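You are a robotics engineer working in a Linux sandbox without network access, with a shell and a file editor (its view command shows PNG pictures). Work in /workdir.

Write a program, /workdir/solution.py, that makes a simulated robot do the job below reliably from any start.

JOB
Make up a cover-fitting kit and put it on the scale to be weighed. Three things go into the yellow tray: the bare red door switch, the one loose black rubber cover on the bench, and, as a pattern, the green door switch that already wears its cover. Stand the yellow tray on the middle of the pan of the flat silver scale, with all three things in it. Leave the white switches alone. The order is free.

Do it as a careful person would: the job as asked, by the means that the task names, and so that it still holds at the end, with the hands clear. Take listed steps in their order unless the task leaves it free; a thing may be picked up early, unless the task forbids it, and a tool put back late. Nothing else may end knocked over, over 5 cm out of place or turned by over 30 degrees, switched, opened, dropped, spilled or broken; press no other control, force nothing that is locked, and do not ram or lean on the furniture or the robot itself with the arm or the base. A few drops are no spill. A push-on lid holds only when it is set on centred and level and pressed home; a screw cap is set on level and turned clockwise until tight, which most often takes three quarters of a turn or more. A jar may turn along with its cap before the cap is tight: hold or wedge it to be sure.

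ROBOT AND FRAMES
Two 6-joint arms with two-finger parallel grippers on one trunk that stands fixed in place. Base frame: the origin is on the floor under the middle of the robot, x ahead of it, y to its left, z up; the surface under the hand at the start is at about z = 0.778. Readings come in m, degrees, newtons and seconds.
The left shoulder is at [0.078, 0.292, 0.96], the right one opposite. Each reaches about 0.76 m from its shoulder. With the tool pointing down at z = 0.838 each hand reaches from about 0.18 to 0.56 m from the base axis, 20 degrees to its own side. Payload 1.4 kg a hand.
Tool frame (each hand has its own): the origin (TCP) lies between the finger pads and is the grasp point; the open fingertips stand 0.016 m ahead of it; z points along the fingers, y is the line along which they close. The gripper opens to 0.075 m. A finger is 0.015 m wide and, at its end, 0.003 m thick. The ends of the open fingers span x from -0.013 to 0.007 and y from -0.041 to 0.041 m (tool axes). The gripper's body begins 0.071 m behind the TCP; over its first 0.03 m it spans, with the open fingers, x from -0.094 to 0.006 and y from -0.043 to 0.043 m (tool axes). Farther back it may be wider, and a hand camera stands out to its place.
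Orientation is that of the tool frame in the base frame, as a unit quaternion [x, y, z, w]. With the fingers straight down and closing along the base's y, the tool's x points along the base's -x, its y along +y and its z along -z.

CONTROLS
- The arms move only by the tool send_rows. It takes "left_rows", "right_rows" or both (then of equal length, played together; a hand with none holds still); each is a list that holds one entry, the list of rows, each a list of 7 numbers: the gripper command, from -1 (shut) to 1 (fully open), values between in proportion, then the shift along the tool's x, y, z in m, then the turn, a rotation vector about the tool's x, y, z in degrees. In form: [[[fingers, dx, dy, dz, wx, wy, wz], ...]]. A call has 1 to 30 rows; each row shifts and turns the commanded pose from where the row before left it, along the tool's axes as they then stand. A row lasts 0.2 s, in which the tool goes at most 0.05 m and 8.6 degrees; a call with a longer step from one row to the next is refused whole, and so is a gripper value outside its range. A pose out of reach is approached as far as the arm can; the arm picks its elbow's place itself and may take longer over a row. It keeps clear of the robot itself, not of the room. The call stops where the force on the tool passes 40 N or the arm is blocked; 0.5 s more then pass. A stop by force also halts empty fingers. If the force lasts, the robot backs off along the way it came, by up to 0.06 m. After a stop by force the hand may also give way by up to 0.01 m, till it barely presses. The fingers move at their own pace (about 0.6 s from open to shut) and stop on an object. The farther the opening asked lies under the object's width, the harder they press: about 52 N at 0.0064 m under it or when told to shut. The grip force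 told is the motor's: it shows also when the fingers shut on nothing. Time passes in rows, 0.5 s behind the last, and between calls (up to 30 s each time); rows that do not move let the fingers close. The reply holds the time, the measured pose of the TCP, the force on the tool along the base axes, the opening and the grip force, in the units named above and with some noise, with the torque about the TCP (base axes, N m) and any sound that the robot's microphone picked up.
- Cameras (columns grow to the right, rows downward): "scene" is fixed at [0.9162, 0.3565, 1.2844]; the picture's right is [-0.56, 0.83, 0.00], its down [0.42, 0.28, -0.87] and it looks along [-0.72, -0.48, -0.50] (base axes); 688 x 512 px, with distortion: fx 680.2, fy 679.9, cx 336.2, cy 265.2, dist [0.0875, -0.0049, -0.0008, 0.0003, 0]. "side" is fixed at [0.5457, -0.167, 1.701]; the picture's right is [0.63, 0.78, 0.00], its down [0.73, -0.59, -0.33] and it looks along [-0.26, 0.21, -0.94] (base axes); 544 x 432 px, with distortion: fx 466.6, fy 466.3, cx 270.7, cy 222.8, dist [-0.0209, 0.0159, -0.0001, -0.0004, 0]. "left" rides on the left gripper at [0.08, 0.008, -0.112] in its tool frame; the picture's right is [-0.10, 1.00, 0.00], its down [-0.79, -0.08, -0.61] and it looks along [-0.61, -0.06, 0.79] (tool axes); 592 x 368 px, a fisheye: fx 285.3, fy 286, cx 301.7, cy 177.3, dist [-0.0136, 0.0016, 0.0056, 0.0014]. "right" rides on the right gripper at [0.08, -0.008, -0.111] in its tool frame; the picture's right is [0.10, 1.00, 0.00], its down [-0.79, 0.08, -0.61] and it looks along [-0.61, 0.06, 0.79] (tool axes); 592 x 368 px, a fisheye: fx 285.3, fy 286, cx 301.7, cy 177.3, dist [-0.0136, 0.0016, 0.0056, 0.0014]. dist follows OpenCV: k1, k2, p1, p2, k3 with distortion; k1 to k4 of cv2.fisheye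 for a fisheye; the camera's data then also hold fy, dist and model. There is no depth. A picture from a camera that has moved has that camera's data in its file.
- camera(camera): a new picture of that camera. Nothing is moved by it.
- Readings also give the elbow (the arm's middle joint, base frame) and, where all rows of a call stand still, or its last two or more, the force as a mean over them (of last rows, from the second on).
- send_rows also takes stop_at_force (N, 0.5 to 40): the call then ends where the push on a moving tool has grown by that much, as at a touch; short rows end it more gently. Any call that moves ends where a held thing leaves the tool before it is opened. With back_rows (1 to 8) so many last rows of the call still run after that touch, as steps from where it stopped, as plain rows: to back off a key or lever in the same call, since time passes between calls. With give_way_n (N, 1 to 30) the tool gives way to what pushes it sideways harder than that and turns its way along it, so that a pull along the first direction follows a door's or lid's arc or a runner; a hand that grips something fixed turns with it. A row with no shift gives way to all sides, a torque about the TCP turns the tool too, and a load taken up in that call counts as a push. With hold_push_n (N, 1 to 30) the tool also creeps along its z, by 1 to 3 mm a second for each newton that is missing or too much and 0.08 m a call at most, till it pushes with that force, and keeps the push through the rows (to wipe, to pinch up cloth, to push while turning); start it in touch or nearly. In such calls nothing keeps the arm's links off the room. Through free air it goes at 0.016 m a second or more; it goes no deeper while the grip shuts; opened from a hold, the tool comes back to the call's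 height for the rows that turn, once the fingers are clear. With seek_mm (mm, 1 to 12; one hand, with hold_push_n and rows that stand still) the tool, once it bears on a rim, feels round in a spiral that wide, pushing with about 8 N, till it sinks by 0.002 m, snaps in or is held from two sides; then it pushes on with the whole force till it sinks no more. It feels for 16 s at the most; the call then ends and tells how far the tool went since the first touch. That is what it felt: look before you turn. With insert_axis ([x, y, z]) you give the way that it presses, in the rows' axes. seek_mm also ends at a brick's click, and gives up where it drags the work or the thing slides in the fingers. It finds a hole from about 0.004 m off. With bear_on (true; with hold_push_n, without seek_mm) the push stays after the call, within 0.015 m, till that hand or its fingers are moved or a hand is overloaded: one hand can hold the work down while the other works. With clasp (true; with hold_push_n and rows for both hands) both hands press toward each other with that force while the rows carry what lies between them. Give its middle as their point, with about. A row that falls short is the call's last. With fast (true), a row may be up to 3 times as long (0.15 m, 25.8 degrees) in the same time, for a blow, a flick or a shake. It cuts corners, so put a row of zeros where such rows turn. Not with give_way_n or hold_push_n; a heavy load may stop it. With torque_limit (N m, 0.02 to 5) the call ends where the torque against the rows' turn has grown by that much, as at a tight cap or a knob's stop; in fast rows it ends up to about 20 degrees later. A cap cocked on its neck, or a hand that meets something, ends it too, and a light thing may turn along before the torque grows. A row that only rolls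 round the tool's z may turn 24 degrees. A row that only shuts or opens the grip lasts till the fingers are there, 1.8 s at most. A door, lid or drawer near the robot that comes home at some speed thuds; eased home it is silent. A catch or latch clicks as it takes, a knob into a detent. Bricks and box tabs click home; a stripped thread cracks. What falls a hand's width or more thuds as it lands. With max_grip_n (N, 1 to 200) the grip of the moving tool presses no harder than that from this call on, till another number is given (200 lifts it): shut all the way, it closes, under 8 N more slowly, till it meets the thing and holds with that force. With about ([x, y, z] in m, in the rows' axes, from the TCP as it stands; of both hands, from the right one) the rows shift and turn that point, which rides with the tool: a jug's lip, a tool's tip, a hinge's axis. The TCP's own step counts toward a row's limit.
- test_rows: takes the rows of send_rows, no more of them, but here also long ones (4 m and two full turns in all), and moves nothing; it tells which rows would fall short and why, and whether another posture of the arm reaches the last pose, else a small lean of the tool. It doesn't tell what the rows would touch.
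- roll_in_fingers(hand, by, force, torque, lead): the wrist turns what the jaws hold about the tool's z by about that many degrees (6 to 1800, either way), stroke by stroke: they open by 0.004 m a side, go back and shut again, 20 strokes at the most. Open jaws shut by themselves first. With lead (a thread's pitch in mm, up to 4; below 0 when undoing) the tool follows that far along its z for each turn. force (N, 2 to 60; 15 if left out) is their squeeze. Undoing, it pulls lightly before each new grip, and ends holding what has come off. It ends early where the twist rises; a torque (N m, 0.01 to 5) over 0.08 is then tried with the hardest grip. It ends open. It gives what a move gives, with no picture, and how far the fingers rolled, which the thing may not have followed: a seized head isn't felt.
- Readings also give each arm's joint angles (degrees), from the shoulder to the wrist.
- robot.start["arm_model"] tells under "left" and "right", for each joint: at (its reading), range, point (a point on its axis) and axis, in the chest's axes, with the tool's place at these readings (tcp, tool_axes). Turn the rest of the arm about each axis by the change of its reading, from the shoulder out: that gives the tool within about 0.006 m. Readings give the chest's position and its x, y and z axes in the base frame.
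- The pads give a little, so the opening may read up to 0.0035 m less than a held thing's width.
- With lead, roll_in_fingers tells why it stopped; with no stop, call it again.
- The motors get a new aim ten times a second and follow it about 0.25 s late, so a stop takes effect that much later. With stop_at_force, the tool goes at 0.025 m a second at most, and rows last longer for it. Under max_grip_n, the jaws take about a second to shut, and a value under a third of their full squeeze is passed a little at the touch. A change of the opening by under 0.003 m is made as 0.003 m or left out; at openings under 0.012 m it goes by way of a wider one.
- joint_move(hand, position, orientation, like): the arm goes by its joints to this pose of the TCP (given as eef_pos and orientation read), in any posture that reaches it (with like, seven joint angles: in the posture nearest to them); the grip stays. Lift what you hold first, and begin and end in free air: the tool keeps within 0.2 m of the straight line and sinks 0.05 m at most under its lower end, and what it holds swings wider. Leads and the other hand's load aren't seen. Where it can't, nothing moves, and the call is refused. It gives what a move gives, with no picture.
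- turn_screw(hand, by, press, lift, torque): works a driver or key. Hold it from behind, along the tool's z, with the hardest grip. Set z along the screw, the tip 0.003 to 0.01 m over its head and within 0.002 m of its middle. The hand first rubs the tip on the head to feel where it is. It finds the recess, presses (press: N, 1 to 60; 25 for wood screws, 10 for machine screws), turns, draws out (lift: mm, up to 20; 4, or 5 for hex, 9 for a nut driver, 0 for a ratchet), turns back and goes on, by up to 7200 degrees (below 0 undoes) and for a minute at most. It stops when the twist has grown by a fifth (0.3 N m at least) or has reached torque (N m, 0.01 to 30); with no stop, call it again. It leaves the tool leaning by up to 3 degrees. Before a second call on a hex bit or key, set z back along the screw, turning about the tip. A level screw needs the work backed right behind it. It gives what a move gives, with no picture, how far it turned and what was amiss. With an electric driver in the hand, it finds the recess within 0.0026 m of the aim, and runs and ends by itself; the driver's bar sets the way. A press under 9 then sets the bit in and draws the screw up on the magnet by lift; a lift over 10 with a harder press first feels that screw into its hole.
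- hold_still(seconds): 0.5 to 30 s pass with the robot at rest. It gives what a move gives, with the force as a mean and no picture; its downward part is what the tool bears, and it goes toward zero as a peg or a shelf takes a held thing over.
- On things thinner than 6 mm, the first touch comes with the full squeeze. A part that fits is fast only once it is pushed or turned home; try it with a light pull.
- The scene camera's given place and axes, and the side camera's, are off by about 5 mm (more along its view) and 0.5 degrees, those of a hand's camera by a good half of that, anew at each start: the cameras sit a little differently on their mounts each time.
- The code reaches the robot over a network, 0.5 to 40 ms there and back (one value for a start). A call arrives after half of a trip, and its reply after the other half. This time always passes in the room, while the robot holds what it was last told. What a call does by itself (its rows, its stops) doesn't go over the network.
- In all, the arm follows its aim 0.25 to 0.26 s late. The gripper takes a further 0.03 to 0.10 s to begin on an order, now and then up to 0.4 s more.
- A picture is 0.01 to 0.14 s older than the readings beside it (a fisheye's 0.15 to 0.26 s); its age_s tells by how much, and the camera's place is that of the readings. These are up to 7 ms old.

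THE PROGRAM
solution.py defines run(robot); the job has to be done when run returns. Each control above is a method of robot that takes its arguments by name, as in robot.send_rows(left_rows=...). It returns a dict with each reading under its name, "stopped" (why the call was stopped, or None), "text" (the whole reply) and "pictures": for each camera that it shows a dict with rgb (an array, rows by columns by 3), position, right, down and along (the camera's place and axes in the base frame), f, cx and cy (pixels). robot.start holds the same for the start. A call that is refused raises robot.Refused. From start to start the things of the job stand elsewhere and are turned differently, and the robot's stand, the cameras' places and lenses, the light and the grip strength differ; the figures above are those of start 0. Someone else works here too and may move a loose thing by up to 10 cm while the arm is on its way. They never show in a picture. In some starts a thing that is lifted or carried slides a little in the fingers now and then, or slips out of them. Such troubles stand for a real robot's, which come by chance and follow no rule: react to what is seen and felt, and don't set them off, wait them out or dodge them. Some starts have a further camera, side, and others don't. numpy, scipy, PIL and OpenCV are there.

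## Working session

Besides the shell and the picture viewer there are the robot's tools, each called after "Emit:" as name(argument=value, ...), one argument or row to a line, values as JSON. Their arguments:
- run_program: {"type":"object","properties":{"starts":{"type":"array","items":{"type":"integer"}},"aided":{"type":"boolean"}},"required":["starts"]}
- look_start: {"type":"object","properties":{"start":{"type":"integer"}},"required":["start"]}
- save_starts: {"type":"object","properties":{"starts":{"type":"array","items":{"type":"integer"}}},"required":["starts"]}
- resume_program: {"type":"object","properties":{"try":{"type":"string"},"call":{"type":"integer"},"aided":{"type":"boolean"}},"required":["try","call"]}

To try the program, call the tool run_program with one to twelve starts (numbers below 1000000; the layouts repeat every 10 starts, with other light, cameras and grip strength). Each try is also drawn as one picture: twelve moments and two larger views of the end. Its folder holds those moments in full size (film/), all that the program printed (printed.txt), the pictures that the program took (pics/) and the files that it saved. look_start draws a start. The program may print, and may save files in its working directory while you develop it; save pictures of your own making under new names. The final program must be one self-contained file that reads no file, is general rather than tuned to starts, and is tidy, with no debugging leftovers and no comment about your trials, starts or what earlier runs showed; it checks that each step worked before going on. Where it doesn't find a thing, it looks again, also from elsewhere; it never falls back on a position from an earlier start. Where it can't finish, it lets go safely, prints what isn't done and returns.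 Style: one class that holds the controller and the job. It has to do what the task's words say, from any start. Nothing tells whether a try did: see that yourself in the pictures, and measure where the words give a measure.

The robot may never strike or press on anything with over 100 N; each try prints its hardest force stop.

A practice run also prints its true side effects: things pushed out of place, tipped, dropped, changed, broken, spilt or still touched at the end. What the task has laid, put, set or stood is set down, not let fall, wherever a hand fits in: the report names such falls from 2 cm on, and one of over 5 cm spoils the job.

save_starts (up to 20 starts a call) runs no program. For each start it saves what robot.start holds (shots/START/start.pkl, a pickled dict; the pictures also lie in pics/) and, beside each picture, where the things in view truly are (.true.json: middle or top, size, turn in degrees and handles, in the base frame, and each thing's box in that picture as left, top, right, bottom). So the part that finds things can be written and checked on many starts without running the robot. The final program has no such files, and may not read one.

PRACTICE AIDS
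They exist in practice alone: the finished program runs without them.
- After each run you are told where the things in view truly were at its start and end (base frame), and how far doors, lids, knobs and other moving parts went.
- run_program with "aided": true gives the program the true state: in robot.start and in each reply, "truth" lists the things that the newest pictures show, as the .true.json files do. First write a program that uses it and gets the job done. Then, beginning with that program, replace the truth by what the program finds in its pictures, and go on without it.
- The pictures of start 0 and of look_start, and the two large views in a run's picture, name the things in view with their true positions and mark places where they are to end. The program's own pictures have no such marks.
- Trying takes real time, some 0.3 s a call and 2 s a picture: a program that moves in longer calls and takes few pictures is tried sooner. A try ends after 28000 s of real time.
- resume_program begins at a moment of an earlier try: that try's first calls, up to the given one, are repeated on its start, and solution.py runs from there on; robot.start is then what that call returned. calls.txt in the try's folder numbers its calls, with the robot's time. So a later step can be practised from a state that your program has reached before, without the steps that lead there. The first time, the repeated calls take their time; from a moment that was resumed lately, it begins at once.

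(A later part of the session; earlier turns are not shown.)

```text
truly, parts that move: cover's boot slides from 0 (shut) to 4 (open) mm: 0 at the start, 0 to 0 on the way, 0 at the end; parts scale tare button slides from 0 (shut) to 2 (open) mm: -0 at the start, -0 to -0 on the way, -0 at the end; switch plunger slides from 0 (shut) to 1 (open) mm: 0 at the start, 0 to 0 on the way, 0 at the end; tester's power switch turns from 0 (shut) to 90 (open) degrees: 90 at the start, 90 to 90 on the way, 90 at the end; switch plunger slides from 0 (shut) to 8 (open) mm: 0.1 at the start, 0.1 to 0.1 on the way, 0.1 at the end; tester's air valve turns from 0 (shut) to 90 (open) degrees: 90 at the start, 90 to 90 on the way, 90 at the end; count reset button slides from 0 (shut) to 4 (open) mm: -0 at the start, -0 to -0 on the way, -0 at the end; start button slides from 0 (shut) to 4 (open) mm: -0 at the start, -0 to -0 on the way, -0 at the end
The tray stands on the middle of the pan with all three things in it.

start 3877: the program ran to its end; ended at 265 s after 173 calls; force stops 0; side effects: none; picture: runs/021_start3877/film.png
truly, at the start (base frame, m): red master switch middle [0.572, 0.046, 0.788], turned -90.0 degrees; yellow rework tray middle [0.455, 0.074, 0.802], turned -104.0 degrees; new rubber cover middle [0.236, -0.075, 0.786], turned -124.0 degrees; green master switch middle [0.341, 0.086, 0.789], turned -90.0 degrees; parts scale pan top [0.448, -0.14, 0.796], turned -90.0 degrees; cover's boot middle [0.244, -0.064, 0.796], slid to 0.0 (shut 0.0, open 0.004); rubber cover middle [0.324, 0.086, 0.789], turned -90.0 degrees; parts scale tare button middle [0.344, -0.195, 0.797], slid to -0.0 (shut 0.0, open 0.002); parts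 scale middle [0.43, -0.14, 0.787], turned -90.0 degrees; rubber cover middle [0.564, 0.151, 0.791], turned -90.0 degrees; covered door switch middle [0.581, 0.151, 0.791], turned -90.0 degrees; switch plunger middle [0.552, 0.06, 0.789], slid to 0.0 (shut 0.0, open 0.001); cover's boot middle [0.599, 0.157, 0.791], slid to 0.0 (shut 0.0, open 0.004); rubber cover middle [0.609, 0.143, 0.791], turned -90.0 degrees; covered door switch middle [0.626, 0.143, 0.791], turned -90.0 degrees; bare door switch middle [0.599, 0.358, 0.788], turned -33.0 degrees
truly, at the end (base frame, m): red master switch middle [0.444, -0.102, 0.808], turned 178.0 degrees; yellow rework tray middle [0.446, -0.14, 0.818], turned -91.0 degrees; new rubber cover middle [0.446, -0.192, 0.808], turned 0.0 degrees; green master switch middle [0.445, -0.155, 0.811], turned 179.0 degrees; parts scale pan top [0.448, -0.14, 0.796], turned -90.0 degrees; parts scale tare button middle [0.344, -0.195, 0.797], slid to -0.0 (shut 0.0, open 0.002); cover's boot middle [0.433, -0.192, 0.818], slid to 0.0 (shut 0.0, open 0.004); rubber cover middle [0.446, -0.138, 0.811], turned 179.0 degrees; parts scale middle [0.43, -0.14, 0.787], turned -90.0 degrees; switch plunger middle [0.459, -0.083, 0.809], slid to 0.0 (shut 0.0, open 0.001); bare door switch middle [0.555, 0.431, 0.798], turned -52.0 degrees; bare door switch middle [0.575, 0.448, 0.788], turned 169.0 degrees; switch plunger middle [0.599, 0.417, 0.81], slid to 0.0 (shut 0.0, open 0.008); bare door switch middle [0.599, 0.358, 0.788], turned -33.0 degrees; bare door switch middle [0.598, 0.399, 0.805], turned -63.0 degrees; bare door switch middle [0.587, 0.482, 0.788], turned 75.0 degrees
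truly, parts that move: cover's boot slides from 0 (shut) to 4 (open) mm: 0 at the start, 0 to 0 on the way, 0 at the end; parts scale tare button slides from 0 (shut) to 2 (open) mm: -0 at the start, -0 to -0 on the way, -0 at the end; switch plunger slides from 0 (shut) to 1 (open) mm: 0 at the start, 0 to 0 on the way, 0 at the end; switch plunger slides from 0 (shut) to 8 (open) mm: 0 at the start, 0 to 0.1 on the way, 0 at the end; tester's air valve turns from 0 (shut) to 90 (open) degrees: 90 at the start, 90 to 90 on the way, 90 at the end; count reset button slides from 0 (shut) to 4 (open) mm: -0 at the start, -0 to -0 on the way, -0 at the end; start button slides from 0 (shut) to 4 (open) mm: -0 at the start, -0 to -0 on the way, -0 at the end; tester's power switch turns from 0 (shut) to 90 (open) degrees: 90 at the start, 90 to 90 on the way, 90 at the end
The tray stands on the middle of the pan with all three things in it.

start 3988: the program ran to its end; ended at 260 s after 170 calls; force stops 0; side effects: none; picture: runs/021_start3988/film.png
truly, at the start (base frame, m): red master switch middle [0.572, 0.046, 0.788], turned -90.0 degrees; yellow rework tray middle [0.44, 0.06, 0.8], turned -90.0 degrees; new rubber cover middle [0.281, 0.106, 0.786], turned 62.0 degrees; green master switch middle [0.341, 0.086, 0.789], turned -90.0 degrees; parts scale pan top [0.448, -0.14, 0.796], turned -90.0 degrees; cover's boot middle [0.275, 0.094, 0.796], slid to 0.0 (shut 0.0, open 0.004); cover's boot middle [0.314, 0.1, 0.789], slid to 0.0 (shut 0.0, open 0.004); rubber cover middle [0.324, 0.086, 0.789], turned -90.0 degrees; parts scale tare button middle [0.344, -0.195, 0.797], slid to -0.0 (shut 0.0, open 0.002); parts scale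 middle [0.43, -0.14, 0.787], turned -90.0 degrees; cover's boot middle [0.554, 0.165, 0.791], slid to 0.0 (shut 0.0, open 0.004); rubber cover middle [0.564, 0.151, 0.791], turned -90.0 degrees; covered door switch middle [0.581, 0.151, 0.791], turned -90.0 degrees; switch plunger middle [0.552, 0.06, 0.789], slid to 0.0 (shut 0.0, open 0.001); cover's boot middle [0.599, 0.157, 0.791], slid to 0.0 (shut 0.0, open 0.004); rubber cover middle [0.609, 0.143, 0.791], turned -90.0 degrees
truly, at the end (base frame, m): red master switch middle [0.446, -0.099, 0.808], turned -179.0 degrees; yellow rework tray middle [0.447, -0.139, 0.818], turned -90.0 degrees; new rubber cover middle [0.41, -0.16, 0.808], turned 90.0 degrees; green master switch middle [0.482, -0.162, 0.811], turned -92.0 degrees; parts scale pan top [0.448, -0.14, 0.796], turned -90.0 degrees; cover's boot middle [0.41, -0.174, 0.818], slid to 0.0 (shut 0.0, open 0.004); parts scale tare button middle [0.344, -0.195, 0.797], slid to -0.0 (shut 0.0, open 0.002); cover's boot middle [0.455, -0.147, 0.811], slid to 0.0 (shut 0.0, open 0.004); rubber cover middle [0.465, -0.161, 0.811], turned -92.0 degrees; parts scale middle [0.43, -0.14, 0.787], turned -90.0 degrees; switch plunger middle [0.459, -0.079, 0.809], slid to 0.0 (shut 0.0, open 0.001); bare door switch middle [0.555, 0.431, 0.798], turned -52.0 degrees; switch plunger middle [0.565, 0.474, 0.789], slid to 0.0 (shut 0.0, open 0.008); bare door switch middle [0.575, 0.448, 0.788], turned 169.0 degrees; bare door switch middle [0.599, 0.358, 0.788], turned -33.0 degrees; bare door switch middle [0.598, 0.399, 0.805], turned -63.0 degrees
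truly, parts that move: cover's boot slides from 0 (shut) to 4 (open) mm: 0 at the start, 0 to 0 on the way, 0 at the end; parts scale tare button slides from 0 (shut) to 2 (open) mm: -0 at the start, -0 to -0 on the way, -0 at the end; switch plunger slides from 0 (shut) to 1 (open) mm: 0 at the start, 0 to 0 on the way, 0 at the end; switch plunger slides from 0 (shut) to 8 (open) mm: 0 at the start, 0 to 0.1 on the way, 0 at the end; tester's air valve turns from 0 (shut) to 90 (open) degrees: 90 at the start, 90 to 90 on the way, 90 at the end; count reset button slides from 0 (shut) to 4 (open) mm: -0 at the start, -0 to -0 on the way, -0 at the end; start button slides from 0 (shut) to 4 (open) mm: -0 at the start, -0 to -0 on the way, -0 at the end; tester's power switch turns from 0 (shut) to 90 (open) degrees: 90 at the start, 90 to 90 on the way, 90 at the end
The tray stands on the middle of the pan with all three things in it.

start 4099: the program ran to its end; ended at 274 s after 188 calls; force stops 0; side effects: none; picture: runs/021_start4099/film.png
truly, at the start (base frame, m): red master switch middle [0.622, 0.046, 0.788], turned -90.0 degrees; yellow rework tray middle [0.48, 0.076, 0.8], turned 92.0 degrees; new rubber cover middle [0.292, -0.059, 0.786], turned -94.0 degrees; green master switch middle [0.391, 0.086, 0.789], turned -90.0 degrees; parts scale pan top [0.498, -0.14, 0.796], turned -90.0 degrees; cover's boot middle [0.293, -0.045, 0.796], slid to 0.0 (shut 0.0, open 0.004); parts scale tare button middle [0.394, -0.195, 0.797], slid to -0.0 (shut 0.0, open 0.002); rubber cover middle [0.374, 0.086, 0.789], turned -90.0 degrees; parts scale middle [0.48, -0.14, 0.787], turned -90.0 degrees; cover's boot middle [0.604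, 0.165, 0.791], slid to 0.0 (shut 0.0, open 0.004); rubber cover middle [0.614, 0.151, 0.791], turned -90.0 degrees; covered door switch middle [0.631, 0.151, 0.791], turned -90.0 degrees; cover's boot middle [0.649, 0.157, 0.791], slid to 0.0 (shut 0.0, open 0.004); rubber cover middle [0.659, 0.143, 0.791], turned -90.0 degrees; covered door switch middle [0.676, 0.143, 0.791], turned -90.0 degrees
truly, at the end (base frame, m): red master switch middle [0.52, -0.133, 0.808], turned -134.0 degrees; yellow rework tray middle [0.496, -0.14, 0.818], turned 89.0 degrees; new rubber cover middle [0.485, -0.184, 0.808], turned -91.0 degrees; green master switch middle [0.483, -0.118, 0.811], turned -91.0 degrees; parts scale pan top [0.498, -0.14, 0.796], turned -90.0 degrees; parts scale tare button middle [0.394, -0.195, 0.797], slid to -0.0 (shut 0.0, open 0.002); cover's boot middle [0.485, -0.171, 0.818], slid to 0.0 (shut 0.0, open 0.004); rubber cover middle [0.466, -0.118, 0.811], turned -91.0 degrees; parts scale middle [0.48, -0.14, 0.787], turned -90.0 degrees; switch plunger middle [0.516, -0.11, 0.809], slid to 0.0 (shut 0.0, open 0.001); bare door switch middle [0.605, 0.431, 0.798], turned -52.0 degrees; bare door switch middle [0.625, 0.448, 0.788], turned 169.0 degrees; bare door switch middle [0.649, 0.358, 0.788], turned -33.0 degrees; bare door switch middle [0.648, 0.399, 0.805], turned -63.0 degrees; bare door switch middle [0.637, 0.482, 0.788], turned 75.0 degrees; cover's boot middle [0.604, 0.165, 0.791], slid to 0.0 (shut 0.0, open 0.004)
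truly, parts that move: cover's boot slides from 0 (shut) to 4 (open) mm: 0 at the start, 0 to 0 on the way, 0 at the end; parts scale tare button slides from 0 (shut) to 2 (open) mm: -0 at the start, -0 to -0 on the way, -0 at the end; switch plunger slides from 0 (shut) to 1 (open) mm: 0 at the start, 0 to 0 on the way, 0 at the end; tester's air valve turns from 0 (shut) to 90 (open) degrees: 90 at the start, 90 to 90 on the way, 90 at the end; switch plunger slides from 0 (shut) to 8 (open) mm: 0.1 at the start, 0.1 to 0.1 on the way, 0.1 at the end; count reset button slides from 0 (shut) to 4 (open) mm: -0 at the start, -0 to -0 on the way, -0 at the end; start button slides from 0 (shut) to 4 (open) mm: -0 at the start, -0 to -0 on the way, -0 at the end
The tray stands on the middle of the pan with all three things in it.

start 4209: the program ran to its end; ended at 274 s after 184 calls; force stops 0; side effects: none; picture: runs/021_start4209/film.png
truly, at the start (base frame, m): red master switch middle [0.622, 0.046, 0.788], turned -90.0 degrees; yellow rework tray middle [0.48, 0.076, 0.8], turned 92.0 degrees; new rubber cover middle [0.292, -0.059, 0.786], turned -94.0 degrees; green master switch middle [0.391, 0.086, 0.789], turned -90.0 degrees; parts scale pan top [0.498, -0.14, 0.796], turned -90.0 degrees; cover's boot middle [0.293, -0.045, 0.796], slid to 0.0 (shut 0.0, open 0.004); parts scale tare button middle [0.394, -0.195, 0.797], slid to -0.0 (shut 0.0, open 0.002); rubber cover middle [0.374, 0.086, 0.789], turned -90.0 degrees; parts scale middle [0.48, -0.14, 0.787], turned -90.0 degrees; cover's boot middle [0.604, 0.165, 0.791], slid to 0.0 (shut 0.0, open 0.004); rubber cover middle [0.614, 0.151, 0.791], turned -90.0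 degrees; switch plunger middle [0.602, 0.06, 0.789], slid to 0.0 (shut 0.0, open 0.001); covered door switch middle [0.631, 0.151, 0.791], turned -90.0 degrees; cover's boot middle [0.649, 0.157, 0.791], slid to 0.0 (shut 0.0, open 0.004); rubber cover middle [0.659, 0.143, 0.791], turned -90.0 degrees; covered door switch middle [0.676, 0.143, 0.791], turned -90.0 degrees
truly, at the end (base frame, m): red master switch middle [0.503, -0.123, 0.808], turned -166.0 degrees; yellow rework tray middle [0.494, -0.138, 0.818], turned 89.0 degrees; new rubber cover middle [0.461, -0.114, 0.808], turned -92.0 degrees; green master switch middle [0.492, -0.196, 0.811], turned 176.0 degrees; parts scale pan top [0.498, -0.14, 0.796], turned -90.0 degrees; parts scale tare button middle [0.394, -0.195, 0.797], slid to -0.0 (shut 0.0, open 0.002); cover's boot middle [0.461, -0.101, 0.818], slid to 0.0 (shut 0.0, open 0.004); rubber cover middle [0.493, -0.179, 0.811], turned 176.0 degrees; parts scale middle [0.48, -0.14, 0.787], turned -90.0 degrees; switch plunger middle [0.512, -0.1, 0.809], slid to 0.0 (shut 0.0, open 0.001); bare door switch middle [0.605, 0.431, 0.798], turned -52.0 degrees; bare door switch middle [0.625, 0.448, 0.788], turned 169.0 degrees; switch plunger middle [0.649, 0.417, 0.81], slid to 0.0 (shut 0.0, open 0.008); bare door switch middle [0.649, 0.358, 0.788], turned -33.0 degrees; bare door switch middle [0.648, 0.399, 0.805], turned -63.0 degrees; bare door switch middle [0.637, 0.482, 0.788], turned 75.0 degrees
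truly, parts that move: cover's boot slides from 0 (shut) to 4 (open) mm: 0 at the start, 0 to 0 on the way, 0 at the end; parts scale tare button slides from 0 (shut) to 2 (open) mm: -0 at the start, -0 to -0 on the way, -0 at the end; switch plunger slides from 0 (shut) to 1 (open) mm: 0 at the start, 0 to 0 on the way, 0 at the end; switch plunger slides from 0 (shut) to 8 (open) mm: 0 at the start, 0 to 0.1 on the way, 0 at the end; tester's air valve turns from 0 (shut) to 90 (open) degrees: 90 at the start, 90 to 90 on the way, 90 at the end; count reset button slides from 0 (shut) to 4 (open) mm: -0 at the start, -0 to -0 on the way, -0 at the end; start button slides from 0 (shut) to 4 (open) mm: -0 at the start, -0 to -0 on the way, -0 at the end
The tray stands on the middle of the pan with all three things in it.

start 4312: the program ran to its end; ended at 265 s after 178 calls; force stops 0; side effects: none; picture: runs/021_start4312/film.png
truly, at the start (base frame, m): red master switch middle [0.622, 0.046, 0.788], turned -90.0 degrees; yellow rework tray middle [0.49, 0.06, 0.8], turned -90.0 degrees; new rubber cover middle [0.336, 0.07, 0.786], turned -104.0 degrees; green master switch middle [0.391, 0.086, 0.789], turned -90.0 degrees; parts scale pan top [0.498, -0.14, 0.796], turned -90.0 degrees; cover's boot middle [0.339, 0.083, 0.796], slid to 0.0 (shut 0.0, open 0.004); rubber cover middle [0.374, 0.086, 0.789], turned -90.0 degrees; parts scale tare button middle [0.394, -0.195, 0.797], slid to -0.0 (shut 0.0, open 0.002); parts scale middle [0.48, -0.14, 0.787], turned -90.0 degrees; rubber cover middle [0.614, 0.151, 0.791], turned -90.0 degrees; switch plunger middle [0.602, 0.06, 0.789], slid to 0.0 (shut 0.0, open 0.001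); covered door switch middle [0.631, 0.151, 0.791], turned -90.0 degrees; cover's boot middle [0.649, 0.157, 0.791], slid to 0.0 (shut 0.0, open 0.004); rubber cover middle [0.659, 0.143, 0.791], turned -90.0 degrees; covered door switch middle [0.676, 0.143, 0.791], turned -90.0 degrees
truly, at the end (base frame, m): red master switch middle [0.513, -0.129, 0.808], turned -132.0 degrees; yellow rework tray middle [0.495, -0.135, 0.818], turned -90.0 degrees; new rubber cover middle [0.486, -0.178, 0.808], turned -121.0 degrees; green master switch middle [0.478, -0.113, 0.811], turned -92.0 degrees; parts scale pan top [0.498, -0.14, 0.796], turned -90.0 degrees; parts scale tare button middle [0.394, -0.195, 0.797], slid to -0.0 (shut 0.0, open 0.002); rubber cover middle [0.461, -0.113, 0.811], turned -92.0 degrees; cover's boot middle [0.494, -0.166, 0.818], slid to 0.0 (shut 0.0, open 0.004); parts scale middle [0.48, -0.14, 0.787], turned -90.0 degrees; switch plunger middle [0.508, -0.105, 0.809], slid to 0.0 (shut 0.0, open 0.001); bare door switch middle [0.604, 0.432, 0.798], turned -52.0 degrees; bare door switch middle [0.625, 0.449, 0.788], turned 169.0 degrees; switch plunger middle [0.649, 0.417, 0.81], slid to 0.0 (shut 0.0, open 0.008); bare door switch middle [0.649, 0.358, 0.788], turned -33.0 degrees; bare door switch middle [0.648, 0.399, 0.805], turned -63.0 degrees; bare door switch middle [0.637, 0.483, 0.788], turned 75.0 degrees
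truly, parts that move: cover's boot slides from 0 (shut) to 4 (open) mm: 0 at the start, 0 to 0 on the way, 0 at the end; parts scale tare button slides from 0 (shut) to 2 (open) mm: -0 at the start, -0 to -0 on the way, -0 at the end; switch plunger slides from 0 (shut) to 1 (open) mm: 0 at the start, 0 to 0 on the way, 0 at the end; switch plunger slides from 0 (shut) to 8 (open) mm: 0 at the start, 0 to 0.1 on the way, 0 at the end; tester's air valve turns from 0 (shut) to 90 (open) degrees: 90 at the start, 90 to 90 on the way, 90 at the end; count reset button slides from 0 (shut) to 4 (open) mm: -0 at the start, -0 to -0 on the way, -0 at the end
The tray stands on the middle of the pan with all three things in it.
```

```bash
cd /workdir && cmp solution.py final_v3.py && echo same && python -m py_compile solution.py && wc -l solution.py && ls -d runs/021_* && ls runs/021_3100* | head -30
```

```text
same
1433 solution.py
runs/021_start3100
runs/021_start3211
runs/021_start3322
runs/021_start3433
runs/021_start3544
runs/021_start3655
runs/021_start3766
runs/021_start3877
runs/021_start3988
runs/021_start4099
runs/021_start4209
runs/021_start4312ls: cannot access 'runs/021_3100*': No such file or directory
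```

```bash
cd /workdir && cat solution.py | sed -n 1,420p
```

```text
"""Make up a cover-fitting kit and stand it on the scale.

The arms' readings are some degrees off, so both arms are first calibrated from their own
hand cameras. The tray is then stood on the middle of the pan, and the green switch, the loose
cover and the red switch are set down in it. Each step starts from fresh pictures and is checked
in new ones; whatever was moved or has slipped is found again and fetched again.

Poses are 4x4 matrices in the base frame, lengths are metres.
"""
from itertools import combinations, product
from types import SimpleNamespace

import cv2
import numpy as np
from scipy.optimize import minimize
from scipy.spatial import ConvexHull
from scipy.spatial.transform import Rotation

SIDES = {"left": 1, "right": -1}
JOINTS = [0, 1, 3, 4, 5, 6]           # the six real joints among the seven that are read
BENCH_HEIGHT = 0.778
FULL_OPENING = 0.075
MIDDLE = np.array([0.44, 0.0])        # of the part of the bench that the arms can reach
AREA = (0.17, 0.75, -0.42, 0.42)      # x and y limits of the search
CELL = 0.002                          # grid of the top views of that area

# The tray's and the scale's frames lie in the middle of their bottoms, x along the longer side.
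TRAY = SimpleNamespace(half=np.array([0.085, 0.060]), corner=0.0115, height=0.043, taper=0.002,
                       floor=0.003)
SCALE = SimpleNamespace(half=np.array([0.110, 0.085]), corner=0.02, height=0.018,
                        pan=0.018, button=np.array([-0.086, -0.055]))
CLUTTER = SimpleNamespace(half=np.array([0.03, 0.03]), corner=0.03, height=0.026)   # any other thing

# Sections through a finger: tool z, tool x of its back edge, thickness. Its front edge is straight.
FINGER = np.array([[0.016, -0.004, 0.004], [0.0, -0.018, 0.008], [-0.015, -0.031, 0.011],
                   [-0.03, -0.045, 0.017], [-0.045, -0.07, 0.024], [-0.055, -0.094, 0.026],
                   [-0.07, -0.094, 0.026]])
FINGER_FRONT = 0.006
HOUSING = np.array(list(product((-0.094, 0.006), (-0.072, 0.072), [-0.071])))   # the gripper's widest part
TRUNK = SimpleNamespace(front=0.17, top=0.9)   # of the robot's lower body, with a margin
PAD = np.array([-0.002, 0.0, 0.008])  # the spot between the fingertips that takes a small thing

CARRY_HEIGHT = 0.085                  # of the fingertips over the bench, clear of the tray on the scale
HOVER = 0.034                         # of the carried tray over the pan
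CENTRED = 0.012                       # how far from the pan's middle the tray may stand
SOFT_GRIP, FIRM_GRIP, TOUCH = 20, 200, 22   # newtons; the joints' friction counts as touch, too
GIVE = 0.0016                         # how far the soft arm gives upward for each newton

# Where the left hand looks from (the right one mirrors it): the spot's x and y from the middle,
# the hand's yaw, the distance, the tilt and the sideways tilt.
SURVEY = [(0.0, 0.12, 10, 0.38, -15, 0), (-0.1, 0.06, 25, 0.32, -15, 10), (0.05, 0.08, 25, 0.28, 15, -15),
          (0.08, 0.0, -30, 0.30, 20, 15), (0.0, -0.1, -60, 0.34, 0, -15), (-0.1, -0.08, -80, 0.30, -15, 10),
          (-0.02, -0.03, -20, 0.28, 5, 20), (0.0, 0.05, -50, 0.27, -10, -20)]
WIDE_SURVEY = [(-0.16, 0.25, 0, 0.32, -25, 0), (0.0, 0.28, 20, 0.32, -15, 0), (0.14, 0.2, 0, 0.3, 0, 0),
               (0.14, 0.05, -25, 0.3, 0, 0), (0.0, 0.1, 70, 0.3, -15, 0), (0.02, 0.0, -100, 0.3, -15, 0),
               (-0.16, 0.05, -45, 0.32, -25, 0)]
# Views into the tray: the spot's x from its middle, the swing round it, the distance and the tilt.
INSPECTION = [(-0.03, -50, 0.3, -15), (0.03, 50, 0.3, -15), (-0.02, 0, 0.36, -15), (-0.03, 0, 0.42, 5)]


# ---------------------------------------------------------------------------- geometry

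def make_pose(position=(0, 0, 0), rotation=np.eye(3)):
    position, rotation = np.asarray(position, float), np.asarray(rotation, float)
    pose = np.zeros(np.broadcast_shapes(position.shape[:-1], rotation.shape[:-2]) + (4, 4))
    pose[..., :3, :3], pose[..., :3, 3], pose[..., 3, 3] = rotation, position, 1
    return pose


def turn(vector):
    return Rotation.from_rotvec(vector).as_matrix()


def turn_vector(rotation):
    return Rotation.from_matrix(rotation).as_rotvec()


def upright(x, y, z, yaw):
    return make_pose((x, y, z), turn([0, 0, yaw]))


def heading(pose):
    return np.arctan2(pose[1, 0], pose[0, 0])


def lean(pose):
    """Angle in degrees between a pose's z axis and the vertical."""
    return np.degrees(np.arccos(min(1.0, abs(pose[2, 2]))))


def raised(pose, height):
    return make_pose(np.multiply.outer(height, [0, 0, 1])) @ pose


def drawn_back(tool, distance):
    return tool @ make_pose((0, 0, -distance))


def transform(pose, points):
    return points @ np.swapaxes(pose[..., :3, :3], -1, -2) + pose[..., None, :3, 3]


def tool_rotation(yaw, tilt=0.0, sideways=0.0):
    """The tool pointing down, turned by yaw, its fingers tilted away from its camera (degrees)."""
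    angles = np.stack(np.broadcast_arrays(yaw, np.negative(tilt), sideways), -1)
    return Rotation.from_euler("ZYX", angles, degrees=True).as_matrix() @ np.diag([-1.0, 1, -1])


def pose_gap(a, b):
    """Distance in metres and angle in degrees between poses."""
    step = np.linalg.inv(a) @ b
    return (np.linalg.norm(step[..., :3, 3], axis=-1),
            np.degrees(np.linalg.norm(turn_vector(step[..., :3, :3]), axis=-1)))


def outline_distance(xy, half, corner):
    """Signed distance from a rounded rectangle about the origin, negative inside."""
    d = np.abs(xy) - (half - corner)
    outside = np.hypot(np.maximum(d[..., 0], 0), np.maximum(d[..., 1], 0))
    return outside + np.minimum(np.maximum(d[..., 0], d[..., 1]), 0) - corner


def footprint_distance(points, pose, shape):
    """The same for points of the base frame and the outline of a shape that stands at a pose."""
    local = (points[..., :2] - pose[:2, 3]) @ turn([0, 0, heading(pose)])[:2, :2]
    return outline_distance(local, shape.half, shape.corner)


def footprint(points):
    """The pose and the shape of the smallest upright box round some points."""
    (x, y), size, angle = cv2.minAreaRect(np.float32(points[:, :2] * 1000))
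    return (upright(x / 1000, y / 1000, 0, np.radians(angle)),
            SimpleNamespace(half=np.array(size) / 2000, corner=0.004, height=points[:, 2].max()))


def hand_points(opening):
    """Points on the fingers, the gripper's body and its camera, in the tool frame."""
    points = []
    for z in np.r_[np.arange(0.016, -0.05, -0.006), -0.055]:
        back, thick = (np.interp(-z, -FINGER[:, 0], FINGER[:, k]) for k in (1, 2))
        xs = np.linspace(back, FINGER_FRONT, 2 + int((FINGER_FRONT - back) / 0.012))
        points += [(x, side * (opening / 2 + t), z) for x, side, t in product(xs, (-1, 1), (0, thick))]
    points += product(np.linspace(-0.094, 0.006, 5), np.linspace(-0.045, 0.045, 5), [-0.063])
    points += product((0.04, 0.065, 0.1), (-0.022, 0, 0.022), (-0.098, -0.13))
    return np.array(points)


def robust_fit(residuals, start, sigma, scales, weights=1.0, expected=0.0):
    """Least squares that ignores residuals far over each of the scales in turn; the unknowns are
    thought to lie within about sigma of what is expected."""
    x, prior = np.array(start, float), 1 / np.asarray(sigma, float) ** 2
    for scale in scales:
        r = residuals(x)
        jacobian = np.array([residuals(x + 1e-5 * e) - r for e in np.eye(len(x))]) / 1e-5
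        weighted = jacobian * (weights / (1 + (r / scale) ** 2))
        x -= np.linalg.solve(weighted @ jacobian.T + np.diag(prior), weighted @ r + prior * (x - expected))
    return x


# ---------------------------------------------------------------------------- the small things

def block(x0, x1, half_width, z0, z1):
    return np.array(list(product((x0, x1), (-half_width, half_width), (z0, z1))))


def ring(x, radius, z):
    a = np.linspace(0, 2 * np.pi, 12, endpoint=False)
    return np.c_[x + radius * np.cos(a), radius * np.sin(a), np.full(12, z)]


def tab(half_length, half_width, z0, z1):
    """A plate that is square at one end and round at the other."""
    end = half_length - half_width
    return np.vstack([block(-half_length, end, half_width, z0, z1),
                      ring(end, half_width, z0), ring(end, half_width, z1)])


def switch_body(colour):
    return [(colour, block(-0.021, -0.008, 0.0075, -0.013, 0.010)),
            (colour, block(-0.008, 0.002, 0.0075, -0.007, 0.010))]


def cover_parts(z):
    return [("black", tab(0.0245, 0.0105, z - 0.0075, z - 0.002)),
            ("black", np.vstack([ring(-0.014, 0.010, z - 0.002), ring(-0.014, 0.010, z + 0.001),
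                                 ring(-0.014, 0.005, z + 0.007)])),
            ("black", np.vstack([ring(-0.014, 0.0045, z + 0.007), ring(-0.014, 0.0045, z + 0.011)]))]


def make_model(colour, parts, balance, grips):
    """parts: (colour, convex points) from low z to high z. balance: the centre of mass.
    grips: (axis of the model to close along, point to close on, width there, drawback)."""
    points = np.vstack([p for _, p in parts])
    hull, rests = ConvexHull(points), []
    for corners, plane in zip(hull.simplices, hull.equations):
        down = plane[:3]
        shares = np.linalg.solve(np.vstack([np.c_[points[corners].T, down], [1, 1, 1, 0]]),
                                 np.r_[balance, 1])[:3]
        if shares.min() > -0.1 and all(down @ known < np.cos(np.radians(20)) for known in rests):
            rests.append(down)
    rests = [Rotation.align_vectors([0, 0, -1], down)[0].as_matrix() for down in rests]
    centre = np.mean([p.mean(0) for c, p in parts if c == colour][:2], 0)
    edges = points[hull.simplices[:, [0, 1, 1, 2, 2, 0]].reshape(-1, 2)]
    halfway = edges[np.linalg.norm(edges[:, 0] - edges[:, 1], axis=1) > 0.025].mean(1)
    outline = np.vstack([points[hull.vertices], np.unique(halfway.round(3), axis=0)])
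    return SimpleNamespace(colour=colour, parts=parts, points=points, outline=outline, rests=rests,
                           centre=centre, balance=np.array(balance), grips=grips)


MODELS = {
    "red switch": make_model(
        "red", switch_body("red") + [
            (None, tab(0.0225, 0.009, 0.010, 0.0118)), ("red", block(-0.021, 0.002, 0.0075, 0.0118, 0.0135)),
            ("black", np.vstack([ring(-0.014, 0.0025, 0.0135), ring(-0.014, 0.0025, 0.024)]))],
        (-0.008, 0, 0.004),
        [(0, (0, 0, 0.008), 0.045, 0), (1, (-0.010, 0, 0.002), 0.018, 0),
         (2, (-0.002, 0, 0.001), 0.030, 3)]),
    "green switch": make_model(
        "green", switch_body("green") + cover_parts(0.017), (-0.008, 0, 0.005),
        [(0, (0, 0, 0.010), 0.050, 0), (1, (-0.008, 0, 0.006), 0.022, 0),
         (2, (0.003, 0, 0.004), 0.030, 3)]),
    "rubber cover": make_model(
        "black", cover_parts(0), (-0.003, 0, -0.003),
        [(1, (-0.004, 0, -0.004), 0.022, 0), (0, (0, 0, -0.004), 0.050, 1.5),
         (2, (0.007, 0, -0.005), 0.014, 0.5)]),
}


# ---------------------------------------------------------------------------- pictures

def project(picture, camera, points):
    """Pixels of points in a hand's fisheye camera at the given pose (x right, y down, z along its view)."""
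    local = (points - camera[:3, 3]) @ camera[:3, :3]
    radius = np.maximum(np.hypot(local[..., 0], local[..., 1]), 1e-9)
    angle = np.arctan2(radius, local[..., 2])
    bent = angle * np.polyval(np.r_[picture["dist"][::-1], 1], np.minimum(angle, 1.5) ** 2)
    focal, centre = [picture["f"], picture["fy"]], [picture["cx"], picture["cy"]]
    return local[..., :2] * (bent / radius)[..., None] * focal + centre


def pixel_rays(picture, pixels):
    """Unit rays of pixels in the camera's frame."""
    angles = np.linspace(1e-6, 1.4, 400)
    table = project(picture, np.eye(4), np.c_[np.sin(angles), 0 * angles, np.cos(angles)])
    xy = (pixels - [picture["cx"], picture["cy"]]) / [picture["f"], picture["fy"]]
    radius = np.maximum(np.hypot(*xy.T), 1e-9)
    angle = np.interp(radius, (table[:, 0] - picture["cx"]) / picture["f"], angles)
    return np.c_[xy * (np.sin(angle) / radius)[:, None], np.cos(angle)]


def sample(image, pixels):
    return cv2.remap(image, pixels.astype(np.float32), None, cv2.INTER_LINEAR)


def ramp(value, low, high):
    return np.clip((value - low) / (high - low), 0, 1).astype(np.float32)


def area_grid():
    xs, ys = np.arange(AREA[0], AREA[1], CELL), np.arange(AREA[2], AREA[3], CELL)
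    return np.stack(np.meshgrid(xs, ys, [0.0], indexing="ij"), -1)[:, :, 0]


def colour_maps(rgb, white):
    """How surely each pixel has each of the colours that matter; white is the bench's colour."""
    image = cv2.GaussianBlur(rgb.astype(np.float32), (0, 0), 0.6) / np.float32(white)
    r, g, b = cv2.split(image)
    high, low = np.maximum(np.maximum(r, g), b), np.minimum(np.minimum(r, g), b)
    red = ramp((r - g - 0.6 * np.maximum(g - b, 0)) / (r + 0.06), 0.14, 0.30) * ramp(r, 0.10, 0.17)
    green = ramp((g - np.maximum(r, b)) / (g + 0.06), 0.10, 0.22) * ramp(g, 0.15, 0.22)
    return {"red": red, "green": green,
            "black": ramp(high, 0.50, 0.32) * ramp(high - low, 0.22, 0.13) * (1 - red) * (1 - green),
            "pale": ramp(low, 0.45, 0.6) * ramp((high - low) / (high + 0.01), 0.28, 0.16),
            "yellow": ((g > 0.55 * r) & (g < 1.05 * r) & (r > 0.2) & (b < 0.26 * (r + g))).astype(np.float32),
            "yellowness": (r + g) / 2 - b}


def clear_pixels(picture, mount, opening, margin):
    """Mask of the pixels that show the room, not the camera's own hand or the lens's rim."""
    hidden = np.zeros(picture["rgb"].shape[:2], np.uint8)
    solids = [np.array(list(product((-0.094, -0.04, 0.008), np.linspace(-0.045, 0.045, 7), (-0.061, -0.11))))]
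    for side, k in product((-1, 1), range(len(FINGER) - 1)):
        solids.append(np.array([(x, side * (opening / 2 + t), z) for z, back, thick in FINGER[k:k + 2]
                                for x in (back, FINGER_FRONT) for t in (0, thick)]))
    for solid in solids:
        cv2.fillConvexPoly(hidden, cv2.convexHull(np.int32(np.round(project(picture, mount, solid)))), 1)
    hidden = cv2.dilate(hidden, cv2.getStructuringElement(cv2.MORPH_ELLIPSE, (2 * margin + 1,) * 2))
    rows, columns = np.indices(hidden.shape)
    hidden[np.hypot(columns - picture["cx"], rows - picture["cy"]) > 0.5 * hidden.shape[1]] = 1
    hidden[:2], hidden[-2:], hidden[:, :2], hidden[:, -2:] = 1, 1, 1, 1
    return (1 - hidden).astype(np.float32)


def tray_edge_rays(view):
    """Rays along the outline of the tray, wherever nothing hides it."""
    def spots(pixels):
        """Where the rays of pixels pass at about the tray's height."""
        rays = pixel_rays(view.picture, pixels.astype(float)) @ view.camera[:3, :3].T
        reach = (BENCH_HEIGHT + 0.03 - view.camera[2, 3]) / np.minimum(rays[:, 2:], -1e-3)
        return np.float32(view.camera[:2, 3] + rays[:, :2] * reach)

    _, labels, stats, centres = cv2.connectedComponentsWithStats(np.uint8(view.colours["yellow"] * view.clear))
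    x, y = spots(centres).T
    areas = stats[:, cv2.CC_STAT_AREA] * ((x > AREA[0]) & (x < AREA[1]) & (y > AREA[2]) & (y < AREA[3]))
    areas[0] = 0
    main = np.argmax(areas)
    if areas[main] < 800:
        return np.zeros((0, 3))
    mask = np.uint8(((areas > 150) & (np.hypot(x - x[main], y - y[main]) < 0.16))[labels])
    edge = np.vstack(cv2.findContours(mask, cv2.RETR_EXTERNAL, cv2.CHAIN_APPROX_NONE)[0])[::4, 0]
    hull = cv2.convexHull(spots(edge))   # an edge well inside it is that of a label or of something in front
    edge = edge[[cv2.pointPolygonTest(hull, tuple(map(float, spot)), True) < 0.003 for spot in spots(edge)]]
    soft = cv2.GaussianBlur(mask.astype(np.float32), (0, 0), 2)
    outward = -np.stack(np.gradient(soft)[::-1], -1)[edge[:, 1], edge[:, 0]]
    outward /= np.linalg.norm(outward, axis=1, keepdims=True) + 1e-9
    steps = np.arange(-3, 4.01, 0.25)
    across = edge[:, None] + outward[:, None] * steps[:, None]
    profile = sample(view.colours["yellowness"], across)
    inner, outer = profile[:, :4].mean(1, keepdims=True), profile[:, -4:].mean(1, keepdims=True)
    good = ((sample(view.clear, across).min(1) > 0.99) & (sample(view.colours["black"], across)[:, -1] < 0.5)
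            & (inner - outer > 0.12)[:, 0])
    share = np.clip((profile - outer) / np.maximum(inner - outer, 1e-3), 0, 1)[:, 2:-4]
    offset = steps[2] + 0.25 * (share.sum(1, keepdims=True) - 0.5)
    return pixel_rays(view.picture, (edge + outward * offset)[good])


def wall_distances(tray, origins, rays, low=0.0):
    """How far outside the tray's wall rays pass, at several heights up to its rim, and how far
    from their origins that is."""
    origins, rays = (origins - tray[:3, 3]) @ tray[:3, :3], rays @ tray[:3, :3]
    heights = np.linspace(low, TRAY.height, 7)
    reach = (heights - origins[..., 2:]) / np.minimum(rays[..., 2:], -0.05)
    xy = origins[..., None, :2] + rays[..., None, :2] * reach[..., None]
    return outline_distance(xy, TRAY.half, TRAY.corner) + TRAY.taper * (1 - heights / TRAY.height), reach


def tray_misfit(tray, origins, rays):
    """Angles in milliradians by which rays miss the outline of a tray at this pose."""
    distances, reach = wall_distances(tray, origins, rays)
    return 1000 * (distances / np.maximum(reach, 0.02)).min(-1)


class KitJob:
    """The two arms with their cameras, what they have seen, and the job."""

    def __init__(self, robot):
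        self.robot = robot
        self.troubles = (RuntimeError, ValueError, cv2.error, robot.Refused)   # what ends a step
        self.reading = robot.start
        self.arms = {hand: self.make_arm(hand) for hand in SIDES}
        self.bench = BENCH_HEIGHT
        self.scale = None         # poses, as last seen
        self.tray = None
        self.things = {}
        self.clutter = []         # places of other things that the hands must miss
        self.active = None        # the hand that is out over the bench
        self.grasp = None         # the one that this hand is trying
        self.loaded = False       # whether its fingers have shut for it
        self.failed = []          # grasps that came to nothing

    # ------------------------------------------------------------------------ kinematics

    def make_arm(self, hand):
        model, chest = self.reading["arm_model"][hand], np.array(self.reading["chest position"])
        axes = np.array(model["axis"])[JOINTS]
        axes /= np.linalg.norm(axes, axis=1, keepdims=True)
        points = np.array(model["point"])[JOINTS] + chest
        twists = np.zeros((6, 4, 4))
        twists[:, :3, :3] = np.cross(np.eye(3), axes[:, None])
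        twists[:, :3, 3] = np.cross(points, axes)
        low, high = np.radians(np.array(model["range"])[JOINTS] + [3, -3]).T
        low[2] = np.radians(30)   # keeps the elbow from stretching straight
        picture = self.reading["pictures"][hand]
        camera = make_pose(picture["position"], Rotation.from_matrix(
            np.array([picture["right"], picture["down"], picture["along"]]).T).as_matrix())
        tool = make_pose(np.array(model["tcp"]) + chest,
                         Rotation.from_matrix(np.array(model["tool_axes"]).T).as_matrix())
        mount = np.linalg.inv(self.read_pose(hand)) @ camera
        return SimpleNamespace(axes=axes, points=points, twists=twists, tool=tool, low=low, high=high,
                               zero=np.radians(np.array(model["at"])[JOINTS]), offsets=np.zeros(6),
                               base=np.eye(4), mount=mount, given_mount=mount,
                               white=np.full(3, 200.0), opening=FULL_OPENING)

    def forward(self, hand, angles):
        """The tool's pose at these joint angles, and its Jacobian."""
        arm, angles = self.arms[hand], np.asarray(angles)
        pose, axes, points = np.broadcast_to(np.eye(4), angles.shape[:-1] + (4, 4)), [], []
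        for k, twist in enumerate(arm.twists):
            axes.append(pose[..., :3, :3] @ arm.axes[k])
            points.append(pose[..., :3, :3] @ arm.points[k] + pose[..., :3, 3])
            angle = (angles[..., k] - arm.zero[k])[..., None, None]
            pose = pose @ (np.eye(4) + np.sin(angle) * twist + (1 - np.cos(angle)) * (twist @ twist))
        pose, axes, points = pose @ arm.tool, np.stack(axes, -2), np.stack(points, -2)
        jacobian = np.concatenate([np.cross(axes, pose[..., None, :3, 3] - points), axes], -1)
        return pose, np.swapaxes(jacobian, -1, -2)

    def inverse(self, hand, poses, seeds=None):
        """Joint readings that truly bring the tool to each pose, and whether they do so well clear of
        the wrist's end stop and of the trunk. Out of reach, the tool leans rather than falls short."""
        def damped_step(jacobian, error):
            back = np.swapaxes(jacobian, 1, 2)
            return (back @ np.linalg.solve(jacobian @ back + 3e-5 * np.eye(6), error[..., None]))[..., 0]

        arm = self.arms[hand]
        poses = np.linalg.inv(arm.base) @ np.reshape(poses, (-1, 4, 4))
        angles = np.tile(np.radians([25.0, 45, 80, 50, 90, 0]), (len(poses), 1)) if seeds is None else seeds
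        weight = np.array([1, 1, 1, 0.06, 0.06, 0.06])
        for _ in range(25):
            reached, jacobian = self.forward(hand, angles + arm.offsets)
            error = weight * np.c_[poses[:, :3, 3] - reached[:, :3, 3],
                                   turn_vector(poses[:, :3, :3] @ np.swapaxes(reached[:, :3, :3], 1, 2))]
            if np.abs(error).max() < 2e-5:
                break
            step = damped_step(jacobian * weight[:, None], error)
            free = np.where(step < 0, angles > arm.low, angles < arm.high)
            step = damped_step(jacobian * weight[:, None] * free[:, None], error)
            step /= np.maximum(1, np.abs(step).max(1, keepdims=True) / 0.4)
            angles = np.clip(angles + step, arm.low, arm.high)
        elbow, wrist = np.degrees(angles[:, 2:4]).T
        x, _, z = transform(self.forward(hand, angles)[0], HOUSING).T
```

```bash
cd /workdir && ls runs/021_start3100 && ls runs/021_start3100/pics | tail -4 && ls runs/021_start3100/film | tail -4 && python - <<'E'
import glob, cv2, numpy as np
tiles=[]
for d in sorted(glob.glob('runs/021_*')):
    p=sorted(glob.glob(d+'/pics/*.png'))
    im=cv2.imread(p[-2]); im=cv2.resize(im,(592,368))
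    cv2.putText(im,d.split('start')[1],(5,22),0,0.7,(0,0,255),2)
    tiles.append(im)
rows=[np.hstack(tiles[i:i+3]) for i in range(0,12,3)]
cv2.imwrite('/workdir/end_tiles_021.png',np.vstack(rows))
E
for d in runs/021_*; do echo "== $d"; cat $d/printed.txt | tail -4; done
```

```text
calls.txt
film
film.png
pics
printed.txt
solution.py
222_right.json
222_right.png
224_right.json
224_right.png
08_179s.png
09_211s.png
10_250s.png
11_284s.png
== runs/021_start3100
The tray stands on the middle of the pan with all three things in it.
== runs/021_start3211
The tray stands on the middle of the pan with all three things in it.
== runs/021_start3322
The tray stands on the middle of the pan with all three things in it.
== runs/021_start3433
The tray stands on the middle of the pan with all three things in it.
== runs/021_start3544
The tray stands on the middle of the pan with all three things in it.
== runs/021_start3655
The tray stands on the middle of the pan with all three things in it.
== runs/021_start3766
The tray stands on the middle of the pan with all three things in it.
== runs/021_start3877
The tray stands on the middle of the pan with all three things in it.
== runs/021_start3988
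The tray stands on the middle of the pan with all three things in it.
== runs/021_start4099
The tray stands on the middle of the pan with all three things in it.
== runs/021_start4209
The tray stands on the middle of the pan with all three things in it.
== runs/021_start4312
The tray stands on the middle of the pan with all three things in it.
```

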